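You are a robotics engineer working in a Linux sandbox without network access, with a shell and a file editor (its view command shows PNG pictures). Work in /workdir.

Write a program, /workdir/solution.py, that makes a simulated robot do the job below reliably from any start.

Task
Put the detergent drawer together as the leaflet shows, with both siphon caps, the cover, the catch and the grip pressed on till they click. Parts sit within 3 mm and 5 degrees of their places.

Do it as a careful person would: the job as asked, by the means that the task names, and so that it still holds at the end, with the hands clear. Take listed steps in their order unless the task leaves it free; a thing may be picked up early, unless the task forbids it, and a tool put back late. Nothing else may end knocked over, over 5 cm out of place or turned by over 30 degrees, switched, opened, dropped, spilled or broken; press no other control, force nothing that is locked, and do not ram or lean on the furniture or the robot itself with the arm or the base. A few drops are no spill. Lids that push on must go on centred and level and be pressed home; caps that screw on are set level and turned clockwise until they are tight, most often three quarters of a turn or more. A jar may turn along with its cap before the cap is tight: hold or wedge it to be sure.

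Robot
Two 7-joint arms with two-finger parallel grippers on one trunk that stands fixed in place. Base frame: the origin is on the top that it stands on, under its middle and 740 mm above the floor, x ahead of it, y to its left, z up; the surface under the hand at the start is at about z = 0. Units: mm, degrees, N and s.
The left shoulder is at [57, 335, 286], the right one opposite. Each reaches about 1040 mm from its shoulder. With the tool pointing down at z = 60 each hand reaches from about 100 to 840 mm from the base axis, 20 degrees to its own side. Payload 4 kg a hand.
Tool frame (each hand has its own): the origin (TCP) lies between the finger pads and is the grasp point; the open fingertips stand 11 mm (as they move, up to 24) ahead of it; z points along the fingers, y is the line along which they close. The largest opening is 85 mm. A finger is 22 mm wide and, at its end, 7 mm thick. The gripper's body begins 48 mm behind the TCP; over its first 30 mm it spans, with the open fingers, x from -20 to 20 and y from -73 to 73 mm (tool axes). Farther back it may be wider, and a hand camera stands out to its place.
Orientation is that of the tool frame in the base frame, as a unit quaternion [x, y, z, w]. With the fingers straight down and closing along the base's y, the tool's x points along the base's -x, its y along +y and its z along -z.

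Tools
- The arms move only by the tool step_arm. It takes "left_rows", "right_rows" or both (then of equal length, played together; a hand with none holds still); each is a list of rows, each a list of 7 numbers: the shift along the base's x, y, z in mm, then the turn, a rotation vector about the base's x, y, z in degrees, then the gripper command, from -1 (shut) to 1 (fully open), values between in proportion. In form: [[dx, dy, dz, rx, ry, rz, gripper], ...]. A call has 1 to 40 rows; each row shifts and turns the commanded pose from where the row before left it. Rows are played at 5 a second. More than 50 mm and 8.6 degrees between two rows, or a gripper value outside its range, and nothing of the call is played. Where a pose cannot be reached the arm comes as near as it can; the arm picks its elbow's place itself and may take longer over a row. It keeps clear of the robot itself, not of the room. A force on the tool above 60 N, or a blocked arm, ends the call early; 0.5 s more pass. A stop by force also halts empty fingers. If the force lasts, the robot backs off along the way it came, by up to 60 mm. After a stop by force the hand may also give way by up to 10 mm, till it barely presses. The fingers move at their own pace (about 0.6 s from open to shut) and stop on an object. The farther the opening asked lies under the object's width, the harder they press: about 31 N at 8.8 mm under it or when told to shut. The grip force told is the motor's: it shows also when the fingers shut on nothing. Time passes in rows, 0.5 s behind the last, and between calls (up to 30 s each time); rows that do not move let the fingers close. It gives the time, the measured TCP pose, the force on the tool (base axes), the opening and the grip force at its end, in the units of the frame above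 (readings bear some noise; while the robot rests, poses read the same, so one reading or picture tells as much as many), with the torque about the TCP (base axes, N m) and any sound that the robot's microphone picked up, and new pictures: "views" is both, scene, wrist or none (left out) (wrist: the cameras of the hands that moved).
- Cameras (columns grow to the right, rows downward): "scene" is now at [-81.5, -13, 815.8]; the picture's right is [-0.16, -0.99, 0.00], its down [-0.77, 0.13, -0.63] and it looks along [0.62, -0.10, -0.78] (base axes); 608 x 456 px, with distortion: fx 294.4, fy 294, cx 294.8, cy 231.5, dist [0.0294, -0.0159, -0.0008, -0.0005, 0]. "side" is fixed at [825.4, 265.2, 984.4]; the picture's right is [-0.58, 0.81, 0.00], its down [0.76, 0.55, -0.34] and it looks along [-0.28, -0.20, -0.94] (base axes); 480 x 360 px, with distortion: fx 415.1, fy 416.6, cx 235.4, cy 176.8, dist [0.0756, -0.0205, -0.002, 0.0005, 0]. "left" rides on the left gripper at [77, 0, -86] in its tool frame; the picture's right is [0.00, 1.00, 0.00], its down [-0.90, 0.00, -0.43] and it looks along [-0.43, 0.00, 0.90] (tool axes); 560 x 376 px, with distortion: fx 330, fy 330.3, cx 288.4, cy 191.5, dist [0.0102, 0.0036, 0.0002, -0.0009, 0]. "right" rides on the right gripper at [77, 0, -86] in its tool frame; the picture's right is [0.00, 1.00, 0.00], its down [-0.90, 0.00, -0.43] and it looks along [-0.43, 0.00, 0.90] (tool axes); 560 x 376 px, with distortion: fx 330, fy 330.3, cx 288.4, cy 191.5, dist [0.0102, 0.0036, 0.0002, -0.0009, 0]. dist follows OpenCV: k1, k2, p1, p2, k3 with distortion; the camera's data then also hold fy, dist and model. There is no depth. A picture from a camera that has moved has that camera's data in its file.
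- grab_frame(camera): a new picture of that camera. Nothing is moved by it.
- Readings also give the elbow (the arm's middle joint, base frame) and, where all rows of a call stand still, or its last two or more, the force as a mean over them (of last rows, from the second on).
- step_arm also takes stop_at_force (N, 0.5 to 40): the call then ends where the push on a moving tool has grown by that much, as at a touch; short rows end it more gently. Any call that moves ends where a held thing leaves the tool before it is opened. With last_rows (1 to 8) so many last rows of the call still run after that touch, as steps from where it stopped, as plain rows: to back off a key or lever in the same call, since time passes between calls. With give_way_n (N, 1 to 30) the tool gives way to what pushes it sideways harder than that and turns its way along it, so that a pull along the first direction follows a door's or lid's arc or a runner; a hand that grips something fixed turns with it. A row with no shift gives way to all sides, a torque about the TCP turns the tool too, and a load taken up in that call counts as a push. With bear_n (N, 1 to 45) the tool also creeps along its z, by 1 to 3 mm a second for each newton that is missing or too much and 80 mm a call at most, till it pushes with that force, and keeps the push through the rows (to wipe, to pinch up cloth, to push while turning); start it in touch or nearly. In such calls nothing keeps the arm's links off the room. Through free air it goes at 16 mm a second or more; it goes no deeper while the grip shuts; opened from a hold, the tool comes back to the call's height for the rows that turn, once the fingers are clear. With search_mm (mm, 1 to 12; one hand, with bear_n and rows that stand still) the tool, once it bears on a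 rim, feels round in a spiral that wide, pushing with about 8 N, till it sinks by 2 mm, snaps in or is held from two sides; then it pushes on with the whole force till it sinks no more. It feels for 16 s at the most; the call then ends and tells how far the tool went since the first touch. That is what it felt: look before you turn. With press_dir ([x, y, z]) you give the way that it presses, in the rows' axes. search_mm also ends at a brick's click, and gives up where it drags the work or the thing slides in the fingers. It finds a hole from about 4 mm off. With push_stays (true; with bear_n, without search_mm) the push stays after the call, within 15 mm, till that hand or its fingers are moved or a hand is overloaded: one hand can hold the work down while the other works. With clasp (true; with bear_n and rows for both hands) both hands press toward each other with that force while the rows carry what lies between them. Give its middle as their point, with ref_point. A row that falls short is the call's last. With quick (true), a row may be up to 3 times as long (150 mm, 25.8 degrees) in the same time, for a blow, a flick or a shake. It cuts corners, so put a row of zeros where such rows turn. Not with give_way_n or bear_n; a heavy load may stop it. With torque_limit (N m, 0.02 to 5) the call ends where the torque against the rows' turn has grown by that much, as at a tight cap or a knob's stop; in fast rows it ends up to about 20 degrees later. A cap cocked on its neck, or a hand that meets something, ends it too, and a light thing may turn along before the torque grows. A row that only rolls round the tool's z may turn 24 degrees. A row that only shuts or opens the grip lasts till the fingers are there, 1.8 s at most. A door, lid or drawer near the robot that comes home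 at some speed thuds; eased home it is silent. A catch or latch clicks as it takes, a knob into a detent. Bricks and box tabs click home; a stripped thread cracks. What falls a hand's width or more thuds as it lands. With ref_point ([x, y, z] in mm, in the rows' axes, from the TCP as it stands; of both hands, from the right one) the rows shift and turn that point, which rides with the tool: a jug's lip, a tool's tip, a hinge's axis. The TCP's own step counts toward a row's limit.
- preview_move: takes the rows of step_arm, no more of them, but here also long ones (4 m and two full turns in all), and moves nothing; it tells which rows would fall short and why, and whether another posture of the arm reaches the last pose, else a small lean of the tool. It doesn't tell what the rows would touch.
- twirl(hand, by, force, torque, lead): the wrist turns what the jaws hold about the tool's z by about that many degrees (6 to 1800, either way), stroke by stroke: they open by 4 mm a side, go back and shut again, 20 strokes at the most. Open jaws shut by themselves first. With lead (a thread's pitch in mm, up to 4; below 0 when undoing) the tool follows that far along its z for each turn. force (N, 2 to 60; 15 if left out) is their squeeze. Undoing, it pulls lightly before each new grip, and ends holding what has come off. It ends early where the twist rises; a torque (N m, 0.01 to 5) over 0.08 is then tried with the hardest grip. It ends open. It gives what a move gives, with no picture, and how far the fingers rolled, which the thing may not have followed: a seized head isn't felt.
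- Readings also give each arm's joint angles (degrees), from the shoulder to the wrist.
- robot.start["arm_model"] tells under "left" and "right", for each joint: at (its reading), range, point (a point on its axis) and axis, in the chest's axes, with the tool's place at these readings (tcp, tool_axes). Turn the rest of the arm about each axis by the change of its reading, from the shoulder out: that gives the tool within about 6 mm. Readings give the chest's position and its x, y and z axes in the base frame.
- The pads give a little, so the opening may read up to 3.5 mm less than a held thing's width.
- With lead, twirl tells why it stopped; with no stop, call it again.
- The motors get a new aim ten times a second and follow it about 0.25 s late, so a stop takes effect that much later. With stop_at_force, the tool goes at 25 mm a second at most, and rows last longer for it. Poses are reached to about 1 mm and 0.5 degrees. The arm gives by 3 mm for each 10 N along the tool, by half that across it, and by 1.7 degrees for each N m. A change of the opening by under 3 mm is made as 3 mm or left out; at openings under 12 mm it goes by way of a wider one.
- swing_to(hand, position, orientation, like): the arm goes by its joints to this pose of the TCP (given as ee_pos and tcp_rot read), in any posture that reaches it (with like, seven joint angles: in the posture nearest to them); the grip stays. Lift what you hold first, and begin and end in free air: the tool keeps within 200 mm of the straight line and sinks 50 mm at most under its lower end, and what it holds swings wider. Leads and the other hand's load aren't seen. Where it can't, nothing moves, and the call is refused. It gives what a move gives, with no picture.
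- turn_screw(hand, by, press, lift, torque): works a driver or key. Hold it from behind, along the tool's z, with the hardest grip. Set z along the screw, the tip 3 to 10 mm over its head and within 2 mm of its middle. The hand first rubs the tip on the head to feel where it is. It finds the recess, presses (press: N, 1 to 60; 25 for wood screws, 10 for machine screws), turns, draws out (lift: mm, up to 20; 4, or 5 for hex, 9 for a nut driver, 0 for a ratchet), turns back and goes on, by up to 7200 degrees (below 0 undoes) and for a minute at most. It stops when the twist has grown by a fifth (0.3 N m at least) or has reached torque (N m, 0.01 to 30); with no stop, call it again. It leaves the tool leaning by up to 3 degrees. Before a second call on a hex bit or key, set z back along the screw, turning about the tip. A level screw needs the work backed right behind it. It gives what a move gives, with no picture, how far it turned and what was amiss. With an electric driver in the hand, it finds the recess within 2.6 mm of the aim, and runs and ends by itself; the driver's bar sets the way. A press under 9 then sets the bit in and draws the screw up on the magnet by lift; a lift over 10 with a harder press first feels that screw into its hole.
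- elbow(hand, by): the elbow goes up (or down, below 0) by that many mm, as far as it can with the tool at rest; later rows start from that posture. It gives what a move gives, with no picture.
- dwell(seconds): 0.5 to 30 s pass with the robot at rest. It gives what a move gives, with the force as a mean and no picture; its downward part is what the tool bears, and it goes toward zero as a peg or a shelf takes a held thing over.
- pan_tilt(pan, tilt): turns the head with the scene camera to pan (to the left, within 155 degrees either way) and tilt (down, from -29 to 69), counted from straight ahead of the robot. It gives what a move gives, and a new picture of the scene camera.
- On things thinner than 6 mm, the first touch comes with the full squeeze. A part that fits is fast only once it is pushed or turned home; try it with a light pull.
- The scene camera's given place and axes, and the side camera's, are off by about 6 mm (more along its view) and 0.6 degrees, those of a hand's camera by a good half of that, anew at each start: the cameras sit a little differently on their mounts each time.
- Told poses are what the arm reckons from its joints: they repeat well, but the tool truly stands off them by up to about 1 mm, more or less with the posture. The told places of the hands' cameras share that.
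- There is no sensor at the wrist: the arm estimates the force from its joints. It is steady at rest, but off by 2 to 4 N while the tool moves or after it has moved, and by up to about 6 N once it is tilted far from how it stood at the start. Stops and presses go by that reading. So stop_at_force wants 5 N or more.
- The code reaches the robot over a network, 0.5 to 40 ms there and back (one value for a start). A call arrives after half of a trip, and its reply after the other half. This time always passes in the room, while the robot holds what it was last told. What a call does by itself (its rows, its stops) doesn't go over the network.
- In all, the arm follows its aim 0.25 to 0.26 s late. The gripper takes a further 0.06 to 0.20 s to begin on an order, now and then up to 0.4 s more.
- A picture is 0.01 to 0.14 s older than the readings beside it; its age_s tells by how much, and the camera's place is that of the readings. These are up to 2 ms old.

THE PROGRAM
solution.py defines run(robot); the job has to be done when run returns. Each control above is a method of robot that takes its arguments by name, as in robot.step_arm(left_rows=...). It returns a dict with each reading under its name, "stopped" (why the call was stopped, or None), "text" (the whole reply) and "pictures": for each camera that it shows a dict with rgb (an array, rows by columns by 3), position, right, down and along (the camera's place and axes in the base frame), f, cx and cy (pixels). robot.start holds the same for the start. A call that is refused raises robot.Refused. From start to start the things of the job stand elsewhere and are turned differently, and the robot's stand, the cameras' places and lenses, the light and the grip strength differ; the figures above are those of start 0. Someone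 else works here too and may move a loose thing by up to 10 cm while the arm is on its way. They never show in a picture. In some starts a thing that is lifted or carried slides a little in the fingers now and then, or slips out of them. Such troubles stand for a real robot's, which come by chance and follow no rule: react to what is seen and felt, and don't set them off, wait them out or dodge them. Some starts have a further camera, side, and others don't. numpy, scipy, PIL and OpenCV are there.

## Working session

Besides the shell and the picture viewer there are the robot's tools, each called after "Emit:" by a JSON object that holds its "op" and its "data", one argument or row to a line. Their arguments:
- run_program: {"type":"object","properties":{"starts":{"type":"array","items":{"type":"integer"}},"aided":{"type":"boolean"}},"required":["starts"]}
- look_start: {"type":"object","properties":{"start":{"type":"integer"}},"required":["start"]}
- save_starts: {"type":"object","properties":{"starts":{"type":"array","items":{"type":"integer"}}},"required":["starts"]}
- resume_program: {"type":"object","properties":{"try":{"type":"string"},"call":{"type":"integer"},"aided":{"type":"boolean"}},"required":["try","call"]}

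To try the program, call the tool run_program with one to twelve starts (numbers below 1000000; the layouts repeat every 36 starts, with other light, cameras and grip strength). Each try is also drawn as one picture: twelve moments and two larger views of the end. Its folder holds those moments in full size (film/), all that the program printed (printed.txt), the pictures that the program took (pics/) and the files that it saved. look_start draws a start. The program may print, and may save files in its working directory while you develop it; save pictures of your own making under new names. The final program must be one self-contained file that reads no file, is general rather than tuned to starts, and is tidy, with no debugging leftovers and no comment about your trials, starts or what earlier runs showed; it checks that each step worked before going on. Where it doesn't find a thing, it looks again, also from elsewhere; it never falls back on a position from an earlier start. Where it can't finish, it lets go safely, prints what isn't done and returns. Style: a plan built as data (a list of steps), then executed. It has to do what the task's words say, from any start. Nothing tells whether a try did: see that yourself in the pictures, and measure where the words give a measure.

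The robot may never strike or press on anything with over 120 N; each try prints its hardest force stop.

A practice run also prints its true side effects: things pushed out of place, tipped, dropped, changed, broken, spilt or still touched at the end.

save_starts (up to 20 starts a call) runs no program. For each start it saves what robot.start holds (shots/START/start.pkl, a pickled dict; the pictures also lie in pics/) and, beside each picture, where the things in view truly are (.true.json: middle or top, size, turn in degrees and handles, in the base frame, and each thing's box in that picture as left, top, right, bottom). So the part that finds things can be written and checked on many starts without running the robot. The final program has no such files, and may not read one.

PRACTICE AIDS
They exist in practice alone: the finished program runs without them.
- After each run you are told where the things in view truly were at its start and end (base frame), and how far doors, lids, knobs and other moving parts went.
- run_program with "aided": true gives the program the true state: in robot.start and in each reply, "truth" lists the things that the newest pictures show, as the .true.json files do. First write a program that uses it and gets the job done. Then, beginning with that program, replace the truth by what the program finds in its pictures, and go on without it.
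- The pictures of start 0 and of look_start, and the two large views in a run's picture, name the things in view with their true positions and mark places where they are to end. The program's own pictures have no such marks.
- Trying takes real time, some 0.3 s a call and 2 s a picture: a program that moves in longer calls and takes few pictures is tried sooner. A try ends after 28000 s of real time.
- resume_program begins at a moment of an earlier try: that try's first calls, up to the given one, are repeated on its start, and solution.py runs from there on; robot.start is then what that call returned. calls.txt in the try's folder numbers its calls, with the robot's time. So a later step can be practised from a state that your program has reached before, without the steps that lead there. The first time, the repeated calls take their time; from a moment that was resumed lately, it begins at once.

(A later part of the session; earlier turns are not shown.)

View /workdir/pics/m0.png

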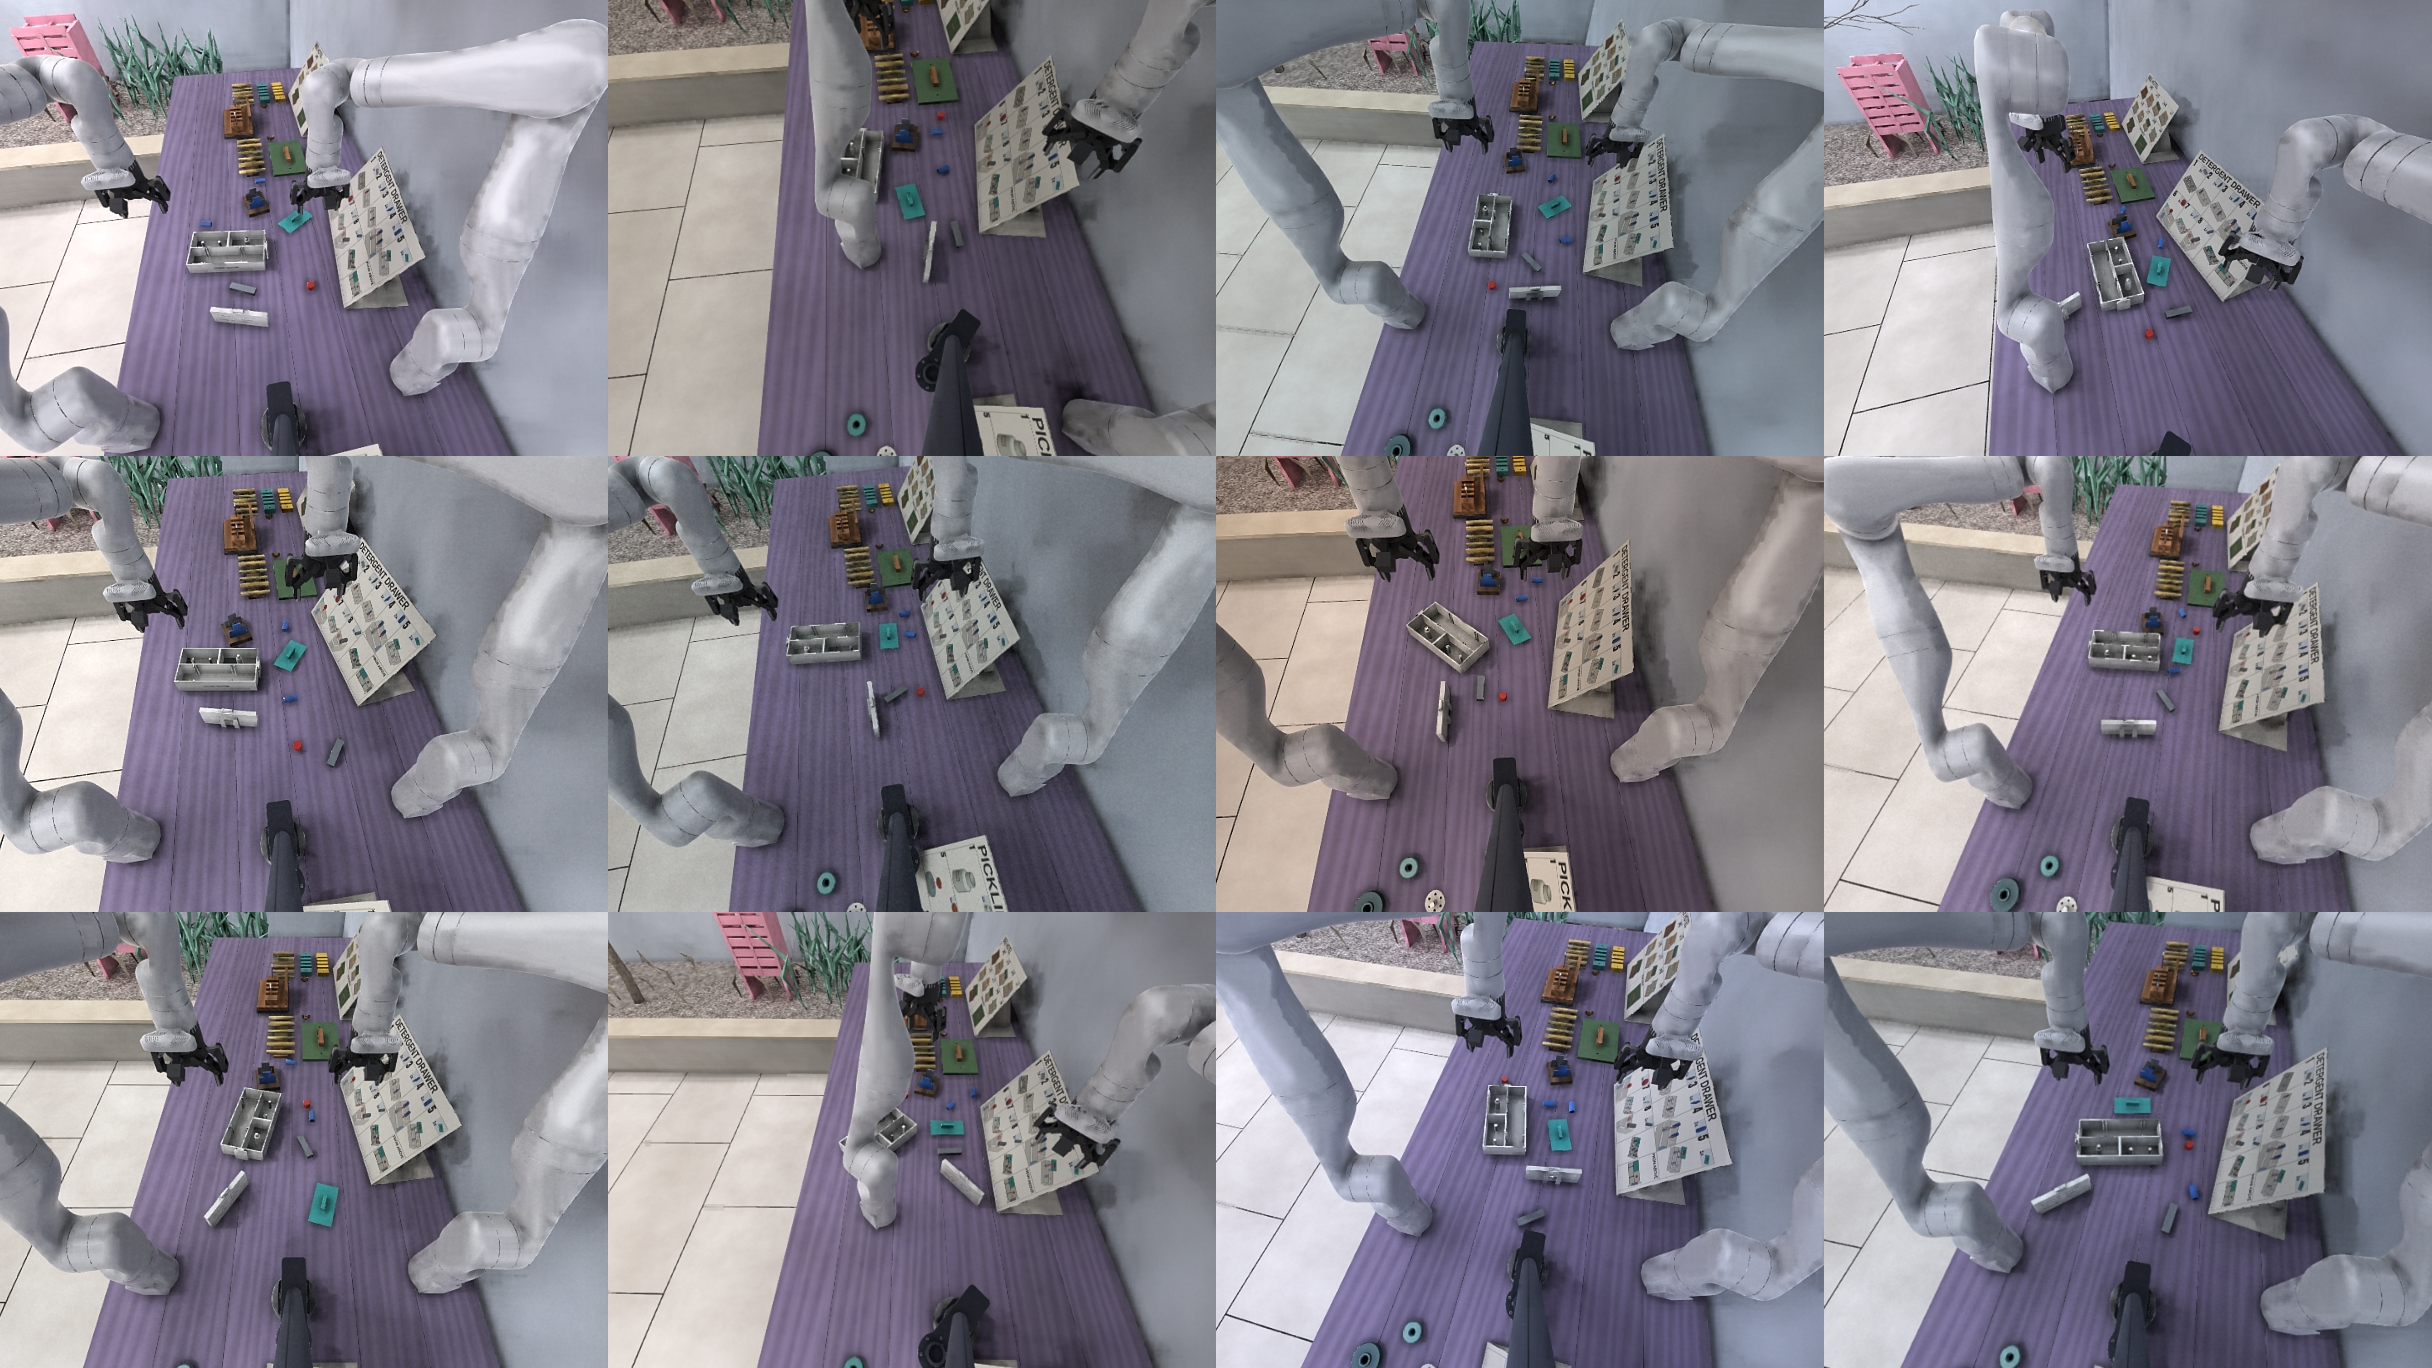

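```bash
mkdir -p /workdir/dev; cd /workdir; cat > dev/explib.py <<'E'
import numpy as np, pickle, cv2
from scipy.spatial.transform import Rotation as Rot
CAM_P=np.array([77.,0,-86])
CAM_R=np.array([[0,1,0],[-0.903,0,-0.4297],[-0.4297,0,0.903]]).T
def unit(v):
    v=np.asarray(v,float); return v/np.linalg.norm(v)
def down(yaw):
    return Rot.from_euler('z',yaw,degrees=True).as_matrix()@np.diag([-1.,1,-1])
class X:
    def __init__(s,robot):
        s.r=robot; s.last=robot.start; s.g={'left':1,'right':1}; s.shots=[]
    def pose(s,h):
        return np.array(s.last[h+'_ee_pos']),Rot.from_quat(s.last[h+'_tcp_rot']).as_matrix()
    def go(s,h,p,R=None,g=None,step=40,**kw):
        p0,R0=s.pose(h)
        if R is None: R=R0
        if g is not None: s.g[h]=g
        d=np.array(p)-p0; rv=Rot.from_matrix(R@R0.T).as_rotvec(degrees=True)
        n=int(max(1,np.ceil(np.linalg.norm(d)/step),np.ceil(np.linalg.norm(rv)/8)))
        rows=[[*(d/n),*(rv/n),s.g[h]]]*n
        rows=[[float(x) for x in r] for r in rows]
        while rows:
            s.last=s.r.step_arm(**{h+'_rows':rows[:40]},**kw); rows=rows[40:]
            if s.last['stopped']: print('STOP',s.last['stopped']); break
        p1,R1=s.pose(h)
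        print('go',h,np.round(p,1),'err',np.round(p1-p,1),np.round(Rot.from_matrix(R1@R.T).as_rotvec(degrees=True),1),'F',s.last[h+'_ft_force'],'w',s.last[h+'_grip_width'],'j',s.last[h+'_joint angles'])
        return s.last
    def snap(s,h,tag=''):
        r=s.r.grab_frame(camera=h)
        s.shots.append(dict(tag=tag,hand=h,pic=r['pictures'][h],truth=r.get('truth'),pose=s.pose(h) if h in('left','right') else None))
        return r
    def look(s,h,target,direction,dist,up=(0,0,1),tag='',swing=False):
        a=unit(direction); dn=-(np.array(up,float)-a*np.dot(up,a)); dn=unit(dn); rt=np.cross(dn,a)
        Rc=np.stack([rt,dn,a],1); R=Rc@CAM_R.T
        p=np.array(target)-a*dist-R@CAM_P
        if swing:
            s.last=s.r.swing_to(hand=h,position=[float(x) for x in p],orientation=[float(x) for x in Rot.from_matrix(R).as_quat()])
        else: s.go(h,p,R)
        return s.snap(h,tag)
    def save(s):
        pickle.dump(s.shots,open('shots.pkl','wb'))
E
cat > dev/e1.py <<'E'
def run(robot):
    x=X(robot)
    print(robot.start.get('truth'))
    c=np.array([455,-337,133.]); u=np.array([np.cos(np.radians(-7)),np.sin(np.radians(-7)),0]); f=np.array([-u[1],u[0],0])
    t=np.radians(27); n=f*np.cos(t)+np.array([0,0,np.sin(t)]); v=np.cross(n,u); v*=np.sign(v[2])
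    c=c+f*28
    x.go('left',[470,400,350])
    x.go('right',[430,-50,330],down(-90))
    r=x.look('right',c,-n-np.array([0,0,.15]),380,up=(0,0,-1))
    print(r['text']); print(r.keys())
    for a,b in [(130,70),(0,70),(-130,70),(-130,0),(0,0),(130,0),(130,-70),(0,-70),(-130,-70)]:
        x.look('right',c+u*a+v*b,-n-np.array([0,0,.25]),200,up=(0,0,-1))
    x.save()
E
cat dev/explib.py dev/e1.py > solution.py
```

```text
(no output)
```

Emit:
{"op": "run_program", "data": {
  "starts": [0],
  "aided": true
}}

```text
start 0: the program ran to its end; ended at 18 s after 22 calls; force stops 0; side effects: none; picture: runs/004_start0/film.png
truly, at the start (base frame, mm): detergent drawer body middle [510.0, 105.0, 26.0], turned -97.0 degrees; liquid flap middle [700.0, -2.0, 38.0], turned -168.0 degrees; powder comb middle [749.0, 8.0, 38.0], turned -168.0 degrees; drawer front panel middle [274.0, 81.0, 40.0], turned 164.0 degrees; siphon cap middle [657.0, 189.0, 9.0], turned -102.0 degrees; siphon cap middle [857.0, -26.0, 9.0], turned 92.0 degrees; softener cover middle [624.0, -134.0, 13.0], turned 126.0 degrees; release catch middle [346.0, -134.0, 10.0], turned -19.0 degrees; drawer grip middle [371.0, 73.0, 8.0], turned -24.0 degrees; detergent drawer leaflet middle [455.0, -337.0, 133.0], turned 173.0 degrees; slotted drying stand middle [725.0, 3.0, 9.0], turned -168.0 degrees
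truly, at the end (base frame, mm): detergent drawer body middle [510.0, 105.0, 26.0], turned -97.0 degrees; liquid flap middle [700.0, -2.0, 38.0], turned -168.0 degrees; powder comb middle [749.0, 8.0, 38.0], turned -168.0 degrees; drawer front panel middle [274.0, 81.0, 40.0], turned 164.0 degrees; siphon cap middle [657.0, 189.0, 9.0], turned -102.0 degrees; siphon cap middle [857.0, -26.0, 9.0], turned 92.0 degrees; softener cover middle [624.0, -134.0, 13.0], turned 126.0 degrees; release catch middle [346.0, -134.0, 10.0], turned -19.0 degrees; drawer grip middle [371.0, 73.0, 8.0], turned -24.0 degrees; detergent drawer leaflet middle [455.0, -337.0, 133.0], turned 173.0 degrees
 [0.0, 18.0]}, {'name': 'softener cover', 'centre': [624.0, -134.0, 13.0], 'size': [118.0, 64.0, 26.0], 'yaw': 126.0, 'tilt': 0, 'foot_top_z': [0.0, 26.0]}, {'name': 'release catch', 'centre': [346.0, -134.0, 10.0], 'size': [24.0, 24.0, 20.0], 'yaw': -19.0, 'tilt': 0, 'foot_top_z': [0.0, 20.0]}, {'name': 'drawer grip', 'centre': [371.0, 73.0, 8.0], 'size': [20.0, 80.0, 16.0], 'yaw': -24.0, 'tilt': 0, 'foot_top_z': [0.0, 16.0]}, {'name': 'detergent drawer leaflet', 'centre': [455.0, -337.0, 133.0], 'size': [420.0, 193.0, 265.0], 'yaw': 173.0, 'tilt': 0, 'foot_top_z': [0.0, 265.0]}, {'name': 'slotted drying stand', 'centre': [725.0, 3.0, 9.0], 'size': [100.0, 80.0, 18.0], 'yaw': -168.0, 'tilt': 0, 'foot_top_z': [0.0, 18.0]}]
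go left [470 400 350] err [-0.1  0.  -0.3] [-0.2 -0.1  0. ] F [0.6, -0.2, -0.5] w 85.1 j [-47.8, 22.6, -56.9, 80.8, 18.7, 86.4, 171.9]
go right [430 -50 330] err [-0.1 -0.1 -0.8] [-0.2  0.1 -0.1] F [-1.8, 0.8, -1.5] w 85.1 j [21.4, 23.4, -24.6, 75.1, 9.6, 83.7, 44.6]
go right [ 483.3 -106.1  311. ] err [-0.1  0.2  1.1] [ 0.4 -0.1 -0.3] F [-0.6, -0.3, -2.7] w 85.1 j [33.8, 40.7, -15.0, 55.2, 28.2, 109.0, 39.0]
taken
dict_keys(['stopped', 'text', 'taken', 'truth', 'pictures'])
go right [ 589.6 -307.1  276.3] err [-0.  -0.5 -1.2] [-0.4  0.1  0.5] F [-1.7, 3.5, -1.3] w 85.1 j [10.0, 39.1, -12.9, 63.1, 31.4, 91.8, 59.9]
go right [ 460.6 -291.3  276.3] err [0.2 0.4 0.7] [ 0.1 -0.4  0. ] F [-0.2, -1.6, -1.9] w 85.1 j [12.0, 23.3, -15.4, 89.6, 27.8, 84.0, 49.1]
go right [ 331.6 -275.4  276.3] err [-0.5 -0.3  0. ] [ 0.2 -0.1  0.1] F [-0.8, 0.5, -2.2] w 85.1 j [16.6, 10.1, -19.5, 108.3, 22.4, 81.6, 39.7]
go right [ 335.5 -243.9  213.9] err [ 0.2  0.8 -0.7] [-0.6  0.5 -0.2] F [-1.4, 0.0, -1.1] w 85.1 j [21.4, 19.0, -20.3, 110.8, 24.4, 74.4, 29.6]
go right [ 464.5 -259.7  213.9] err [ 0.  -1.7  0.6] [ 0.4  0.1 -0.2] F [-1.4, 0.8, -1.3] w 85.1 j [14.8, 29.6, -16.2, 92.4, 28.8, 77.8, 41.9]
go right [ 593.5 -275.6  213.9] err [ 0.3  0.7 -0.3] [ 0.1 -0.1 -0.1] F [-1.9, 0.0, -3.1] w 85.1 j [12.5, 43.7, -13.3, 66.1, 31.6, 86.3, 53.2]
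go right [ 597.4 -244.   151.5] err [-0.2  0.8 -0.2] [-0.2 -0.3  0.1] F [0.2, 0.0, -1.9] w 85.1 j [15.8, 49.0, -12.7, 67.5, 32.1, 81.2, 47.7]
go right [ 468.4 -228.2  151.5] err [ 0.  -0.5  1.2] [-0.1 -0.2  0.1] F [-1.4, 0.0, -1.7] w 85.1 j [18.8, 36.6, -16.1, 93.6, 31.0, 72.0, 34.5]
go right [ 339.3 -212.4  151.5] err [-0.1 -0.5 -0.6] [-0.   0.3  0.2] F [0.3, -0.6, -2.6] w 85.1 j [25.9, 27.5, -19.6, 112.4, 26.9, 66.2, 21.7]
```

```bash
cd /workdir; ls runs/004_start0 runs/004_start0/pics; cat runs/004_start0/calls.txt | head -30; python3 - <<'E'
import pickle,numpy as np,cv2
S=pickle.load(open('runs/004_start0/shots.pkl','rb'))
for i,s in enumerate(S):
    im=s['pic']['rgb'][::-1,::-1]
    cv2.imwrite(f'pics/l{i}.png',cv2.resize(im[...,::-1],None,fx=2.5,fy=2.5,interpolation=cv2.INTER_CUBIC))
E
```

```text
runs/004_start0:
calls.txt
film
film.png
pics
printed.txt
shots.pkl
solution.py

runs/004_start0/pics:
000_left.json
000_left.png
000_right.json
000_right.png
000_scene.json
000_scene.png
000_side.json
000_side.png
005_right.json
005_right.png
007_right.json
007_right.png
009_right.json
009_right.png
011_right.json
011_right.png
014_right.json
014_right.png
016_right.json
016_right.png
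018_right.json
018_right.png
020_right.json
020_right.png
023_right.json
023_right.png
025_right.json
025_right.png
1 1.4 s step_arm
2 4.3 s step_arm
3 5.7 s step_arm
4 5.7 s grab_frame
5 7.7 s step_arm
6 7.8 s grab_frame
7 9.1 s step_arm
8 9.1 s grab_frame
9 10.5 s step_arm
10 10.5 s grab_frame
11 11.5 s step_arm
12 11.5 s grab_frame
13 13.0 s step_arm
14 13.1 s grab_frame
15 14.4 s step_arm
16 14.5 s grab_frame
17 15.4 s step_arm
18 15.4 s grab_frame
19 16.8 s step_arm
20 16.8 s grab_frame
21 18.3 s step_arm
22 18.4 s grab_frame
```

View /workdir/pics/l0.png

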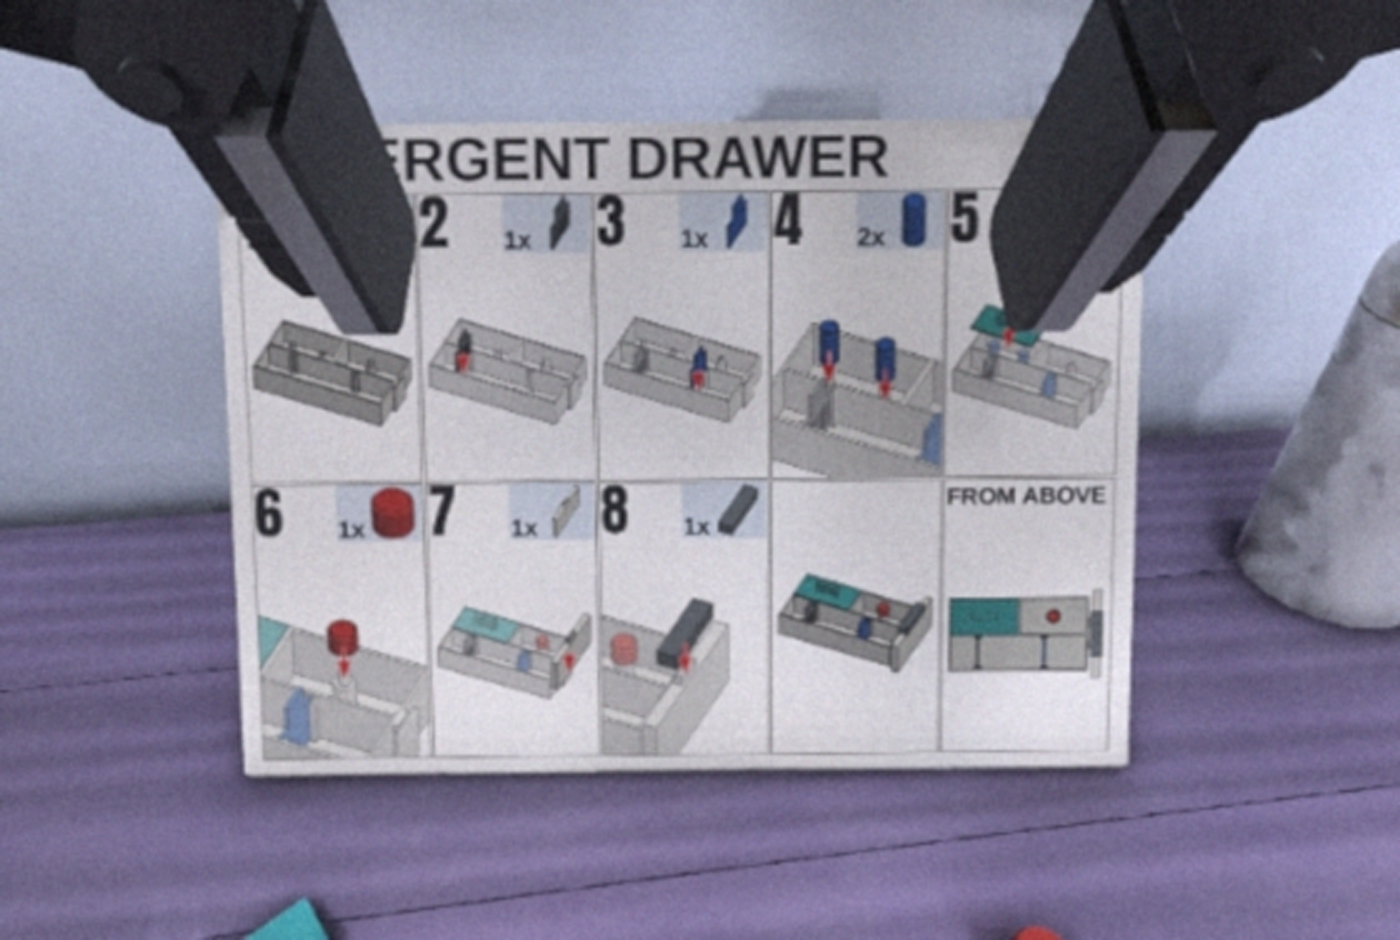

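```bash
cd /workdir; python3 - <<'E'
import pickle,numpy as np,cv2
S=pickle.load(open('runs/004_start0/shots.pkl','rb'))
def m(idx,name):
    ims=[cv2.resize(S[i]['pic']['rgb'][::-1,::-1,::-1],None,fx=2,fy=2,interpolation=cv2.INTER_CUBIC) for i in idx]
    cv2.imwrite(name,np.vstack([np.hstack(ims[:2]),np.hstack(ims[2:])]))
m([1,2,3,5],'pics/la.png'); m([7,8,9,4],'pics/lb.png')
E
```

```text
(no output)
```

View /workdir/pics/la.png

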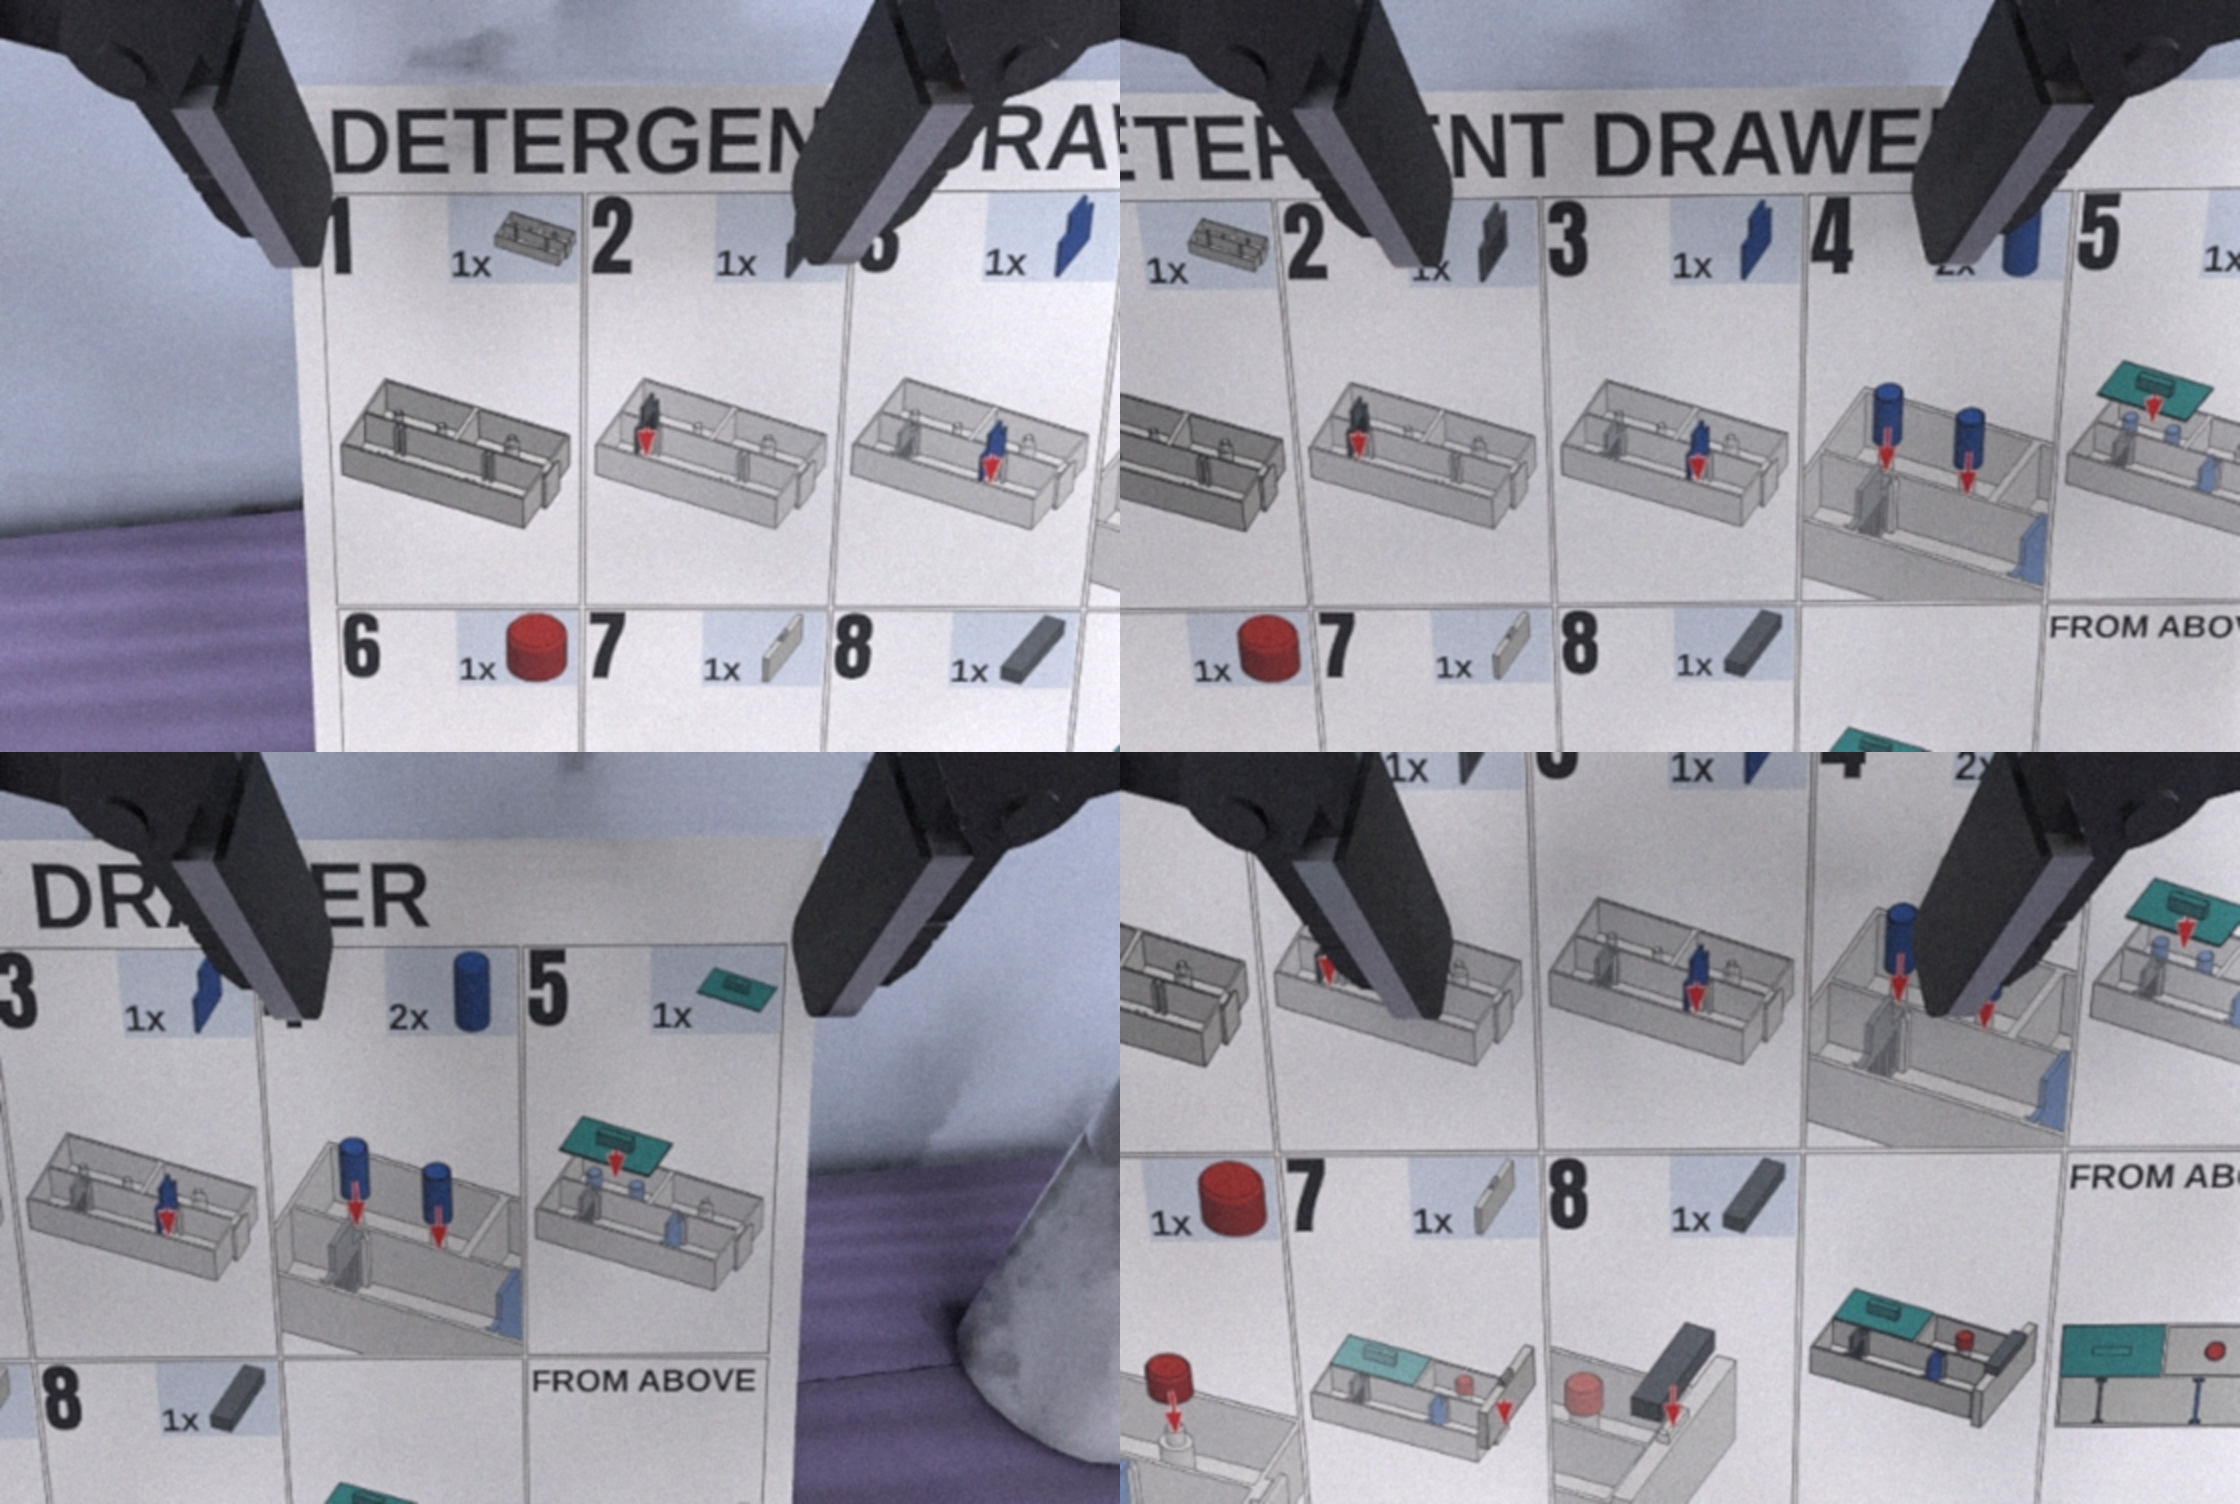

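View /workdir/pics/lb.png

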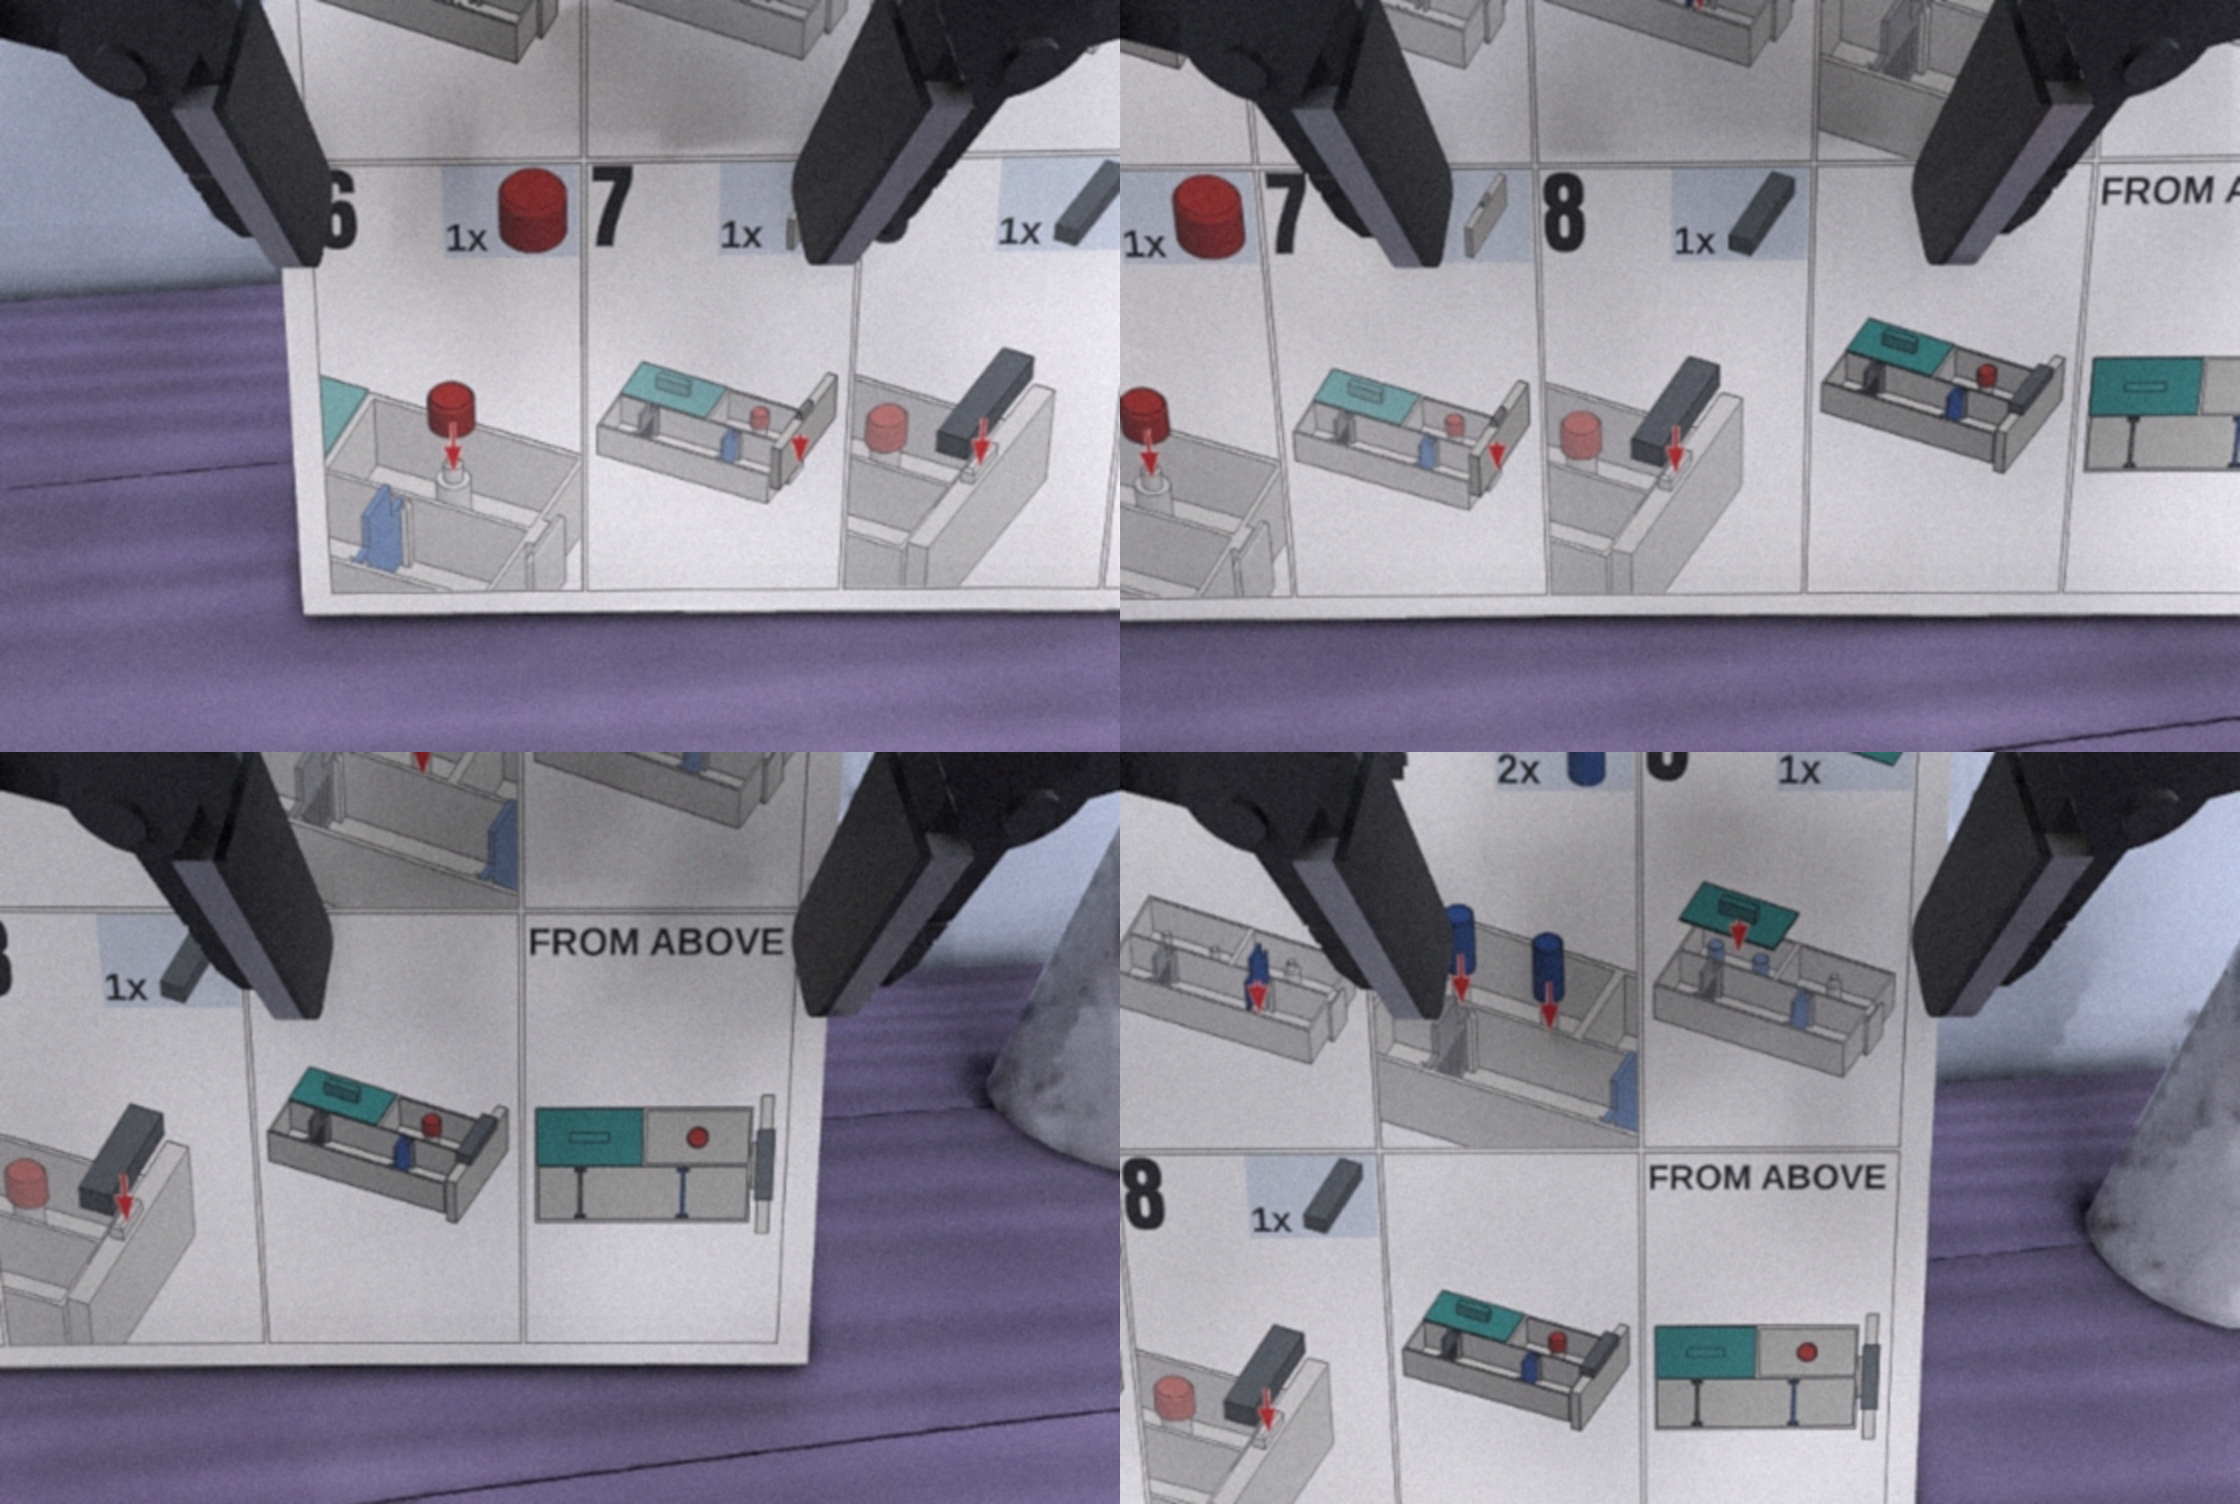

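```bash
cd /workdir; cat > dev/e2.py <<'E'
def frame(c,yaw):
    R=Rot.from_euler('z',yaw,degrees=True).as_matrix()
    return lambda p: np.array([c[0],c[1],0])+R@np.array(p,float), lambda v:R@np.array(v,float)
def view(x,h,target,az,el,dist,tag,flip=False):
    # camera looks along azimuth az, el degrees below the horizontal
    a=np.array([np.cos(np.radians(az))*np.cos(np.radians(el)),np.sin(np.radians(az))*np.cos(np.radians(el)),-np.sin(np.radians(el))])
    up=np.array([np.cos(np.radians(az))*np.sin(np.radians(el)),np.sin(np.radians(az))*np.sin(np.radians(el)),np.cos(np.radians(el))])
    if not flip: up=-up
    dn=-up; Rc=np.stack([np.cross(dn,a),dn,a],1); R=Rc@CAM_R.T
    p=np.array(target)-a*dist-R@CAM_P
    p0,R0=x.pose(h)
    x.go(h,[p0[0],p0[1],max(p0[2],170)])
    try:
        x.last=x.r.swing_to(hand=h,position=[float(p[0]),float(p[1]),float(max(p[2],170))],orientation=[float(v) for v in Rot.from_matrix(R).as_quat()])
    except x.r.Refused as e:
        print('refused',tag,e); return
    x.go(h,p,R)
    x.snap(h,tag)
def run(robot):
    x=X(robot)
    B,Bv=frame((510,105),-97)
    x.go('right',[350,-420,420])
    h='left'
    for bx in (-70,0,70):
        view(x,h,B([bx,0,50]),0,90,170,f'top{bx}')
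    view(x,h,B([0,0,30]),0,90,260,f'top')
    view(x,h,B([-60,0,30]),0,55,190,'ob1')
    view(x,h,B([60,0,30]),0,55,190,'ob2')
    view(x,h,B([-60,0,30]),180,55,190,'ob3')
    view(x,h,B([60,0,30]),180,55,190,'ob4')
    view(x,h,B([-50,0,30]),-97,55,190,'ob5')
    view(x,h,B([124,0,30]),0,90,160,'railtop')
    view(x,h,B([124,0,30]),83,50,160,'rail')
    view(x,h,B([124,0,30]),20,50,160,'rail2')
    P,Pv=frame((274,81),164)
    view(x,h,P([0,0,70]),-16,90,150,'ptop')
    view(x,h,P([0,0,40]),-16,50,180,'p1')
    view(x,h,P([0,0,40]),164,50,180,'p2')
    view(x,h,P([0,0,40]),-106+20,55,180,'p3')
    view(x,h,[700,-2,40],12,45,170,'flap')
    view(x,h,[725,3,40],12,90,170,'flaptop')
    view(x,h,[725,3,40],-60,50,170,'flapside')
    view(x,h,[749,8,40],192,50,170,'comb')
    view(x,h,[657,189,9],-102,50,150,'cap1')
    view(x,h,[657,189,9],78,50,150,'cap2')
    view(x,h,[657,189,9],0,90,150,'cap3')
    view(x,h,[624,-134,9],0,90,170,'cover')
    view(x,h,[624,-134,9],-54,50,170,'cover2')
    view(x,h,[346,-134,9],-54,60,150,'catch')
    view(x,h,[371,73,9],-24,90,220,'grip')
    x.save()
E
cat dev/explib.py dev/e2.py > solution.py
```

```text
(no output)
```

Emit:
{"op": "run_program", "data": {
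  "starts": [0]
}}

```text
start 0: the program ran to its end; ended at 157 s after 101 calls; force stops 0; side effects: none; picture: runs/005_start0/film.png
truly, at the start (base frame, mm): detergent drawer body middle [510.0, 105.0, 26.0], turned -97.0 degrees; liquid flap middle [700.0, -2.0, 38.0], turned -168.0 degrees; powder comb middle [749.0, 8.0, 38.0], turned -168.0 degrees; drawer front panel middle [274.0, 81.0, 40.0], turned 164.0 degrees; siphon cap middle [657.0, 189.0, 9.0], turned -102.0 degrees; siphon cap middle [857.0, -26.0, 9.0], turned 92.0 degrees; softener cover middle [624.0, -134.0, 13.0], turned 126.0 degrees; release catch middle [346.0, -134.0, 10.0], turned -19.0 degrees; drawer grip middle [371.0, 73.0, 8.0], turned -24.0 degrees; detergent drawer leaflet middle [455.0, -337.0, 133.0], turned 173.0 degrees; slotted drying stand middle [725.0, 3.0, 9.0], turned -168.0 degrees
truly, at the end (base frame, mm): detergent drawer body middle [510.0, 105.0, 26.0], turned -97.0 degrees; liquid flap middle [700.0, -2.0, 38.0], turned -168.0 degrees; powder comb middle [749.0, 8.0, 38.0], turned -168.0 degrees; drawer front panel middle [274.0, 81.0, 40.0], turned 164.0 degrees; siphon cap middle [657.0, 189.0, 9.0], turned -102.0 degrees; siphon cap middle [857.0, -26.0, 9.0], turned 92.0 degrees; softener cover middle [624.0, -134.0, 13.0], turned 126.0 degrees; release catch middle [346.0, -134.0, 10.0], turned -19.0 degrees; drawer grip middle [371.0, 73.0, 8.0], turned -24.0 degrees; detergent drawer leaflet middle [455.0, -337.0, 133.0], turned 173.0 degrees; slotted drying stand middle [725.0, 3.0, 9.0], turned -168.0 degrees
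5, -29.3, 58.4, -133.9, -60.8, -69.8]
go left [681.4  -5.8 170. ] err [-0.5  0.  -0.8] [-0.   0.1  0. ] F [0.0, -1.3, 0.2] w 85.1 j [22.5, 55.1, -31.4, 53.6, -136.0, -68.1, -65.7]
refused flaptop it found no way there; nothing moved
go left [680.9  -5.8 170. ] err [ 0.3 -0.2 -0.2] [ 0.  -0.1 -0. ] F [0.0, -1.6, 0.4] w 85.1 j [22.6, 55.1, -31.3, 53.6, -136.0, -68.2, -65.7]
go left [718.4  14.4 106.3] err [0.1 0.5 0.3] [-0.2  0.  -0.3] F [0.9, 0.2, 0.7] w 85.1 j [6.5, 68.9, -53.9, 44.7, -135.6, -68.7, 20.0]
go left [718.5  14.9 170. ] err [-0.7 -0.2 -0.7] [-0.1  0.1 -0. ] F [0.0, 0.5, 0.2] w 85.1 j [8.1, 65.6, -55.5, 38.7, -136.9, -76.4, 21.9]
refused comb it found no way there; nothing moved
go left [717.8  14.7 170. ] err [ 0.   0.  -0.7] [0. 0. 0.] F [0.0, 0.5, 0.2] w 85.1 j [8.1, 65.6, -55.5, 38.7, -136.9, -76.4, 21.9]
go left [657.1 189.3  60. ] err [-0.2 -1.  -0.3] [ 0.2 -0.  -0.4] F [-0.3, -0.6, -0.7] w 85.1 j [-17.6, 71.5, -64.8, 64.0, -131.9, -71.0, 67.1]
go left [656.9 188.3 170. ] err [-0.2  0.9  1.4] [-0.2  0.   0.2] F [-0.7, -0.6, -0.2] w 85.1 j [-16.7, 63.8, -68.7, 57.1, -136.6, -82.6, 68.4]
go left [656.9 188.7  60. ] err [ 1.3 -0.4  1.9] [ 0.2 -0.4  0. ] F [-0.3, -0.7, 1.3] w 85.1 j [10.1, 58.8, -24.1, 63.6, -141.9, -68.3, -118.9]
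go left [658.2 188.3 170. ] err [-1.3 -0.2 -1.4] [-0.2  0.1 -0.1] F [0.0, -0.4, 0.1] w 85.1 j [9.8, 52.0, -26.3, 57.2, -144.8, -80.3, -113.5]
refused cap3 it found no way there; nothing moved
go left [656.9 188.1 170. ] err [ 0.2  0.1 -0.3] [ 0.2 -0.   0.2] F [0.1, -0.1, 0.6] w 85.1 j [9.9, 52.0, -26.3, 56.9, -144.8, -80.6, -113.4]
refused cover it found no way there; nothing moved
go left [657.1 188.2 170. ] err [0.1 0.1 0.9] [0. 0. 0.] F [0.4, -0.5, 0.6] w 85.1 j [9.9, 51.9, -26.3, 56.8, -144.8, -80.7, -113.4]
go left [ 616.3 -123.4   75.3] err [ 0.2 -0.   1.8] [-0.1  0.   0. ] F [-0.5, 0.5, 0.1] w 85.1 j [18.9, 68.2, -53.8, 55.3, -127.2, -61.8, -8.9]
go left [ 616.5 -123.4  170. ] err [-0.1  0.7 -0.5] [0.2 0.  0. ] F [0.4, -1.2, 0.1] w 85.1 j [19.9, 62.7, -56.8, 48.6, -130.6, -72.0, -5.2]
go left [ 351.  -140.9   59.3] err [ 0.5 -0.3  0.3] [-0.1  0.1 -0.1] F [-0.6, 0.0, 0.5] w 85.1 j [31.3, 57.2, -51.3, 86.3, -127.9, -57.3, -42.3]
go left [ 351.5 -141.2  170. ] err [-0.3 -0.3 -0.6] [0.2 0.  0. ] F [-0.9, -0.6, -0.5] w 85.1 j [29.8, 49.4, -57.1, 79.5, -135.7, -69.7, -36.0]
go left [400.8  59.7 118.3] err [-0.5 -0.4  0.3] [-0.   0.1  0.2] F [0.9, -0.6, -0.7] w 85.1 j [10.8, 57.1, -50.4, 76.7, -151.9, -86.4, -37.8]
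```

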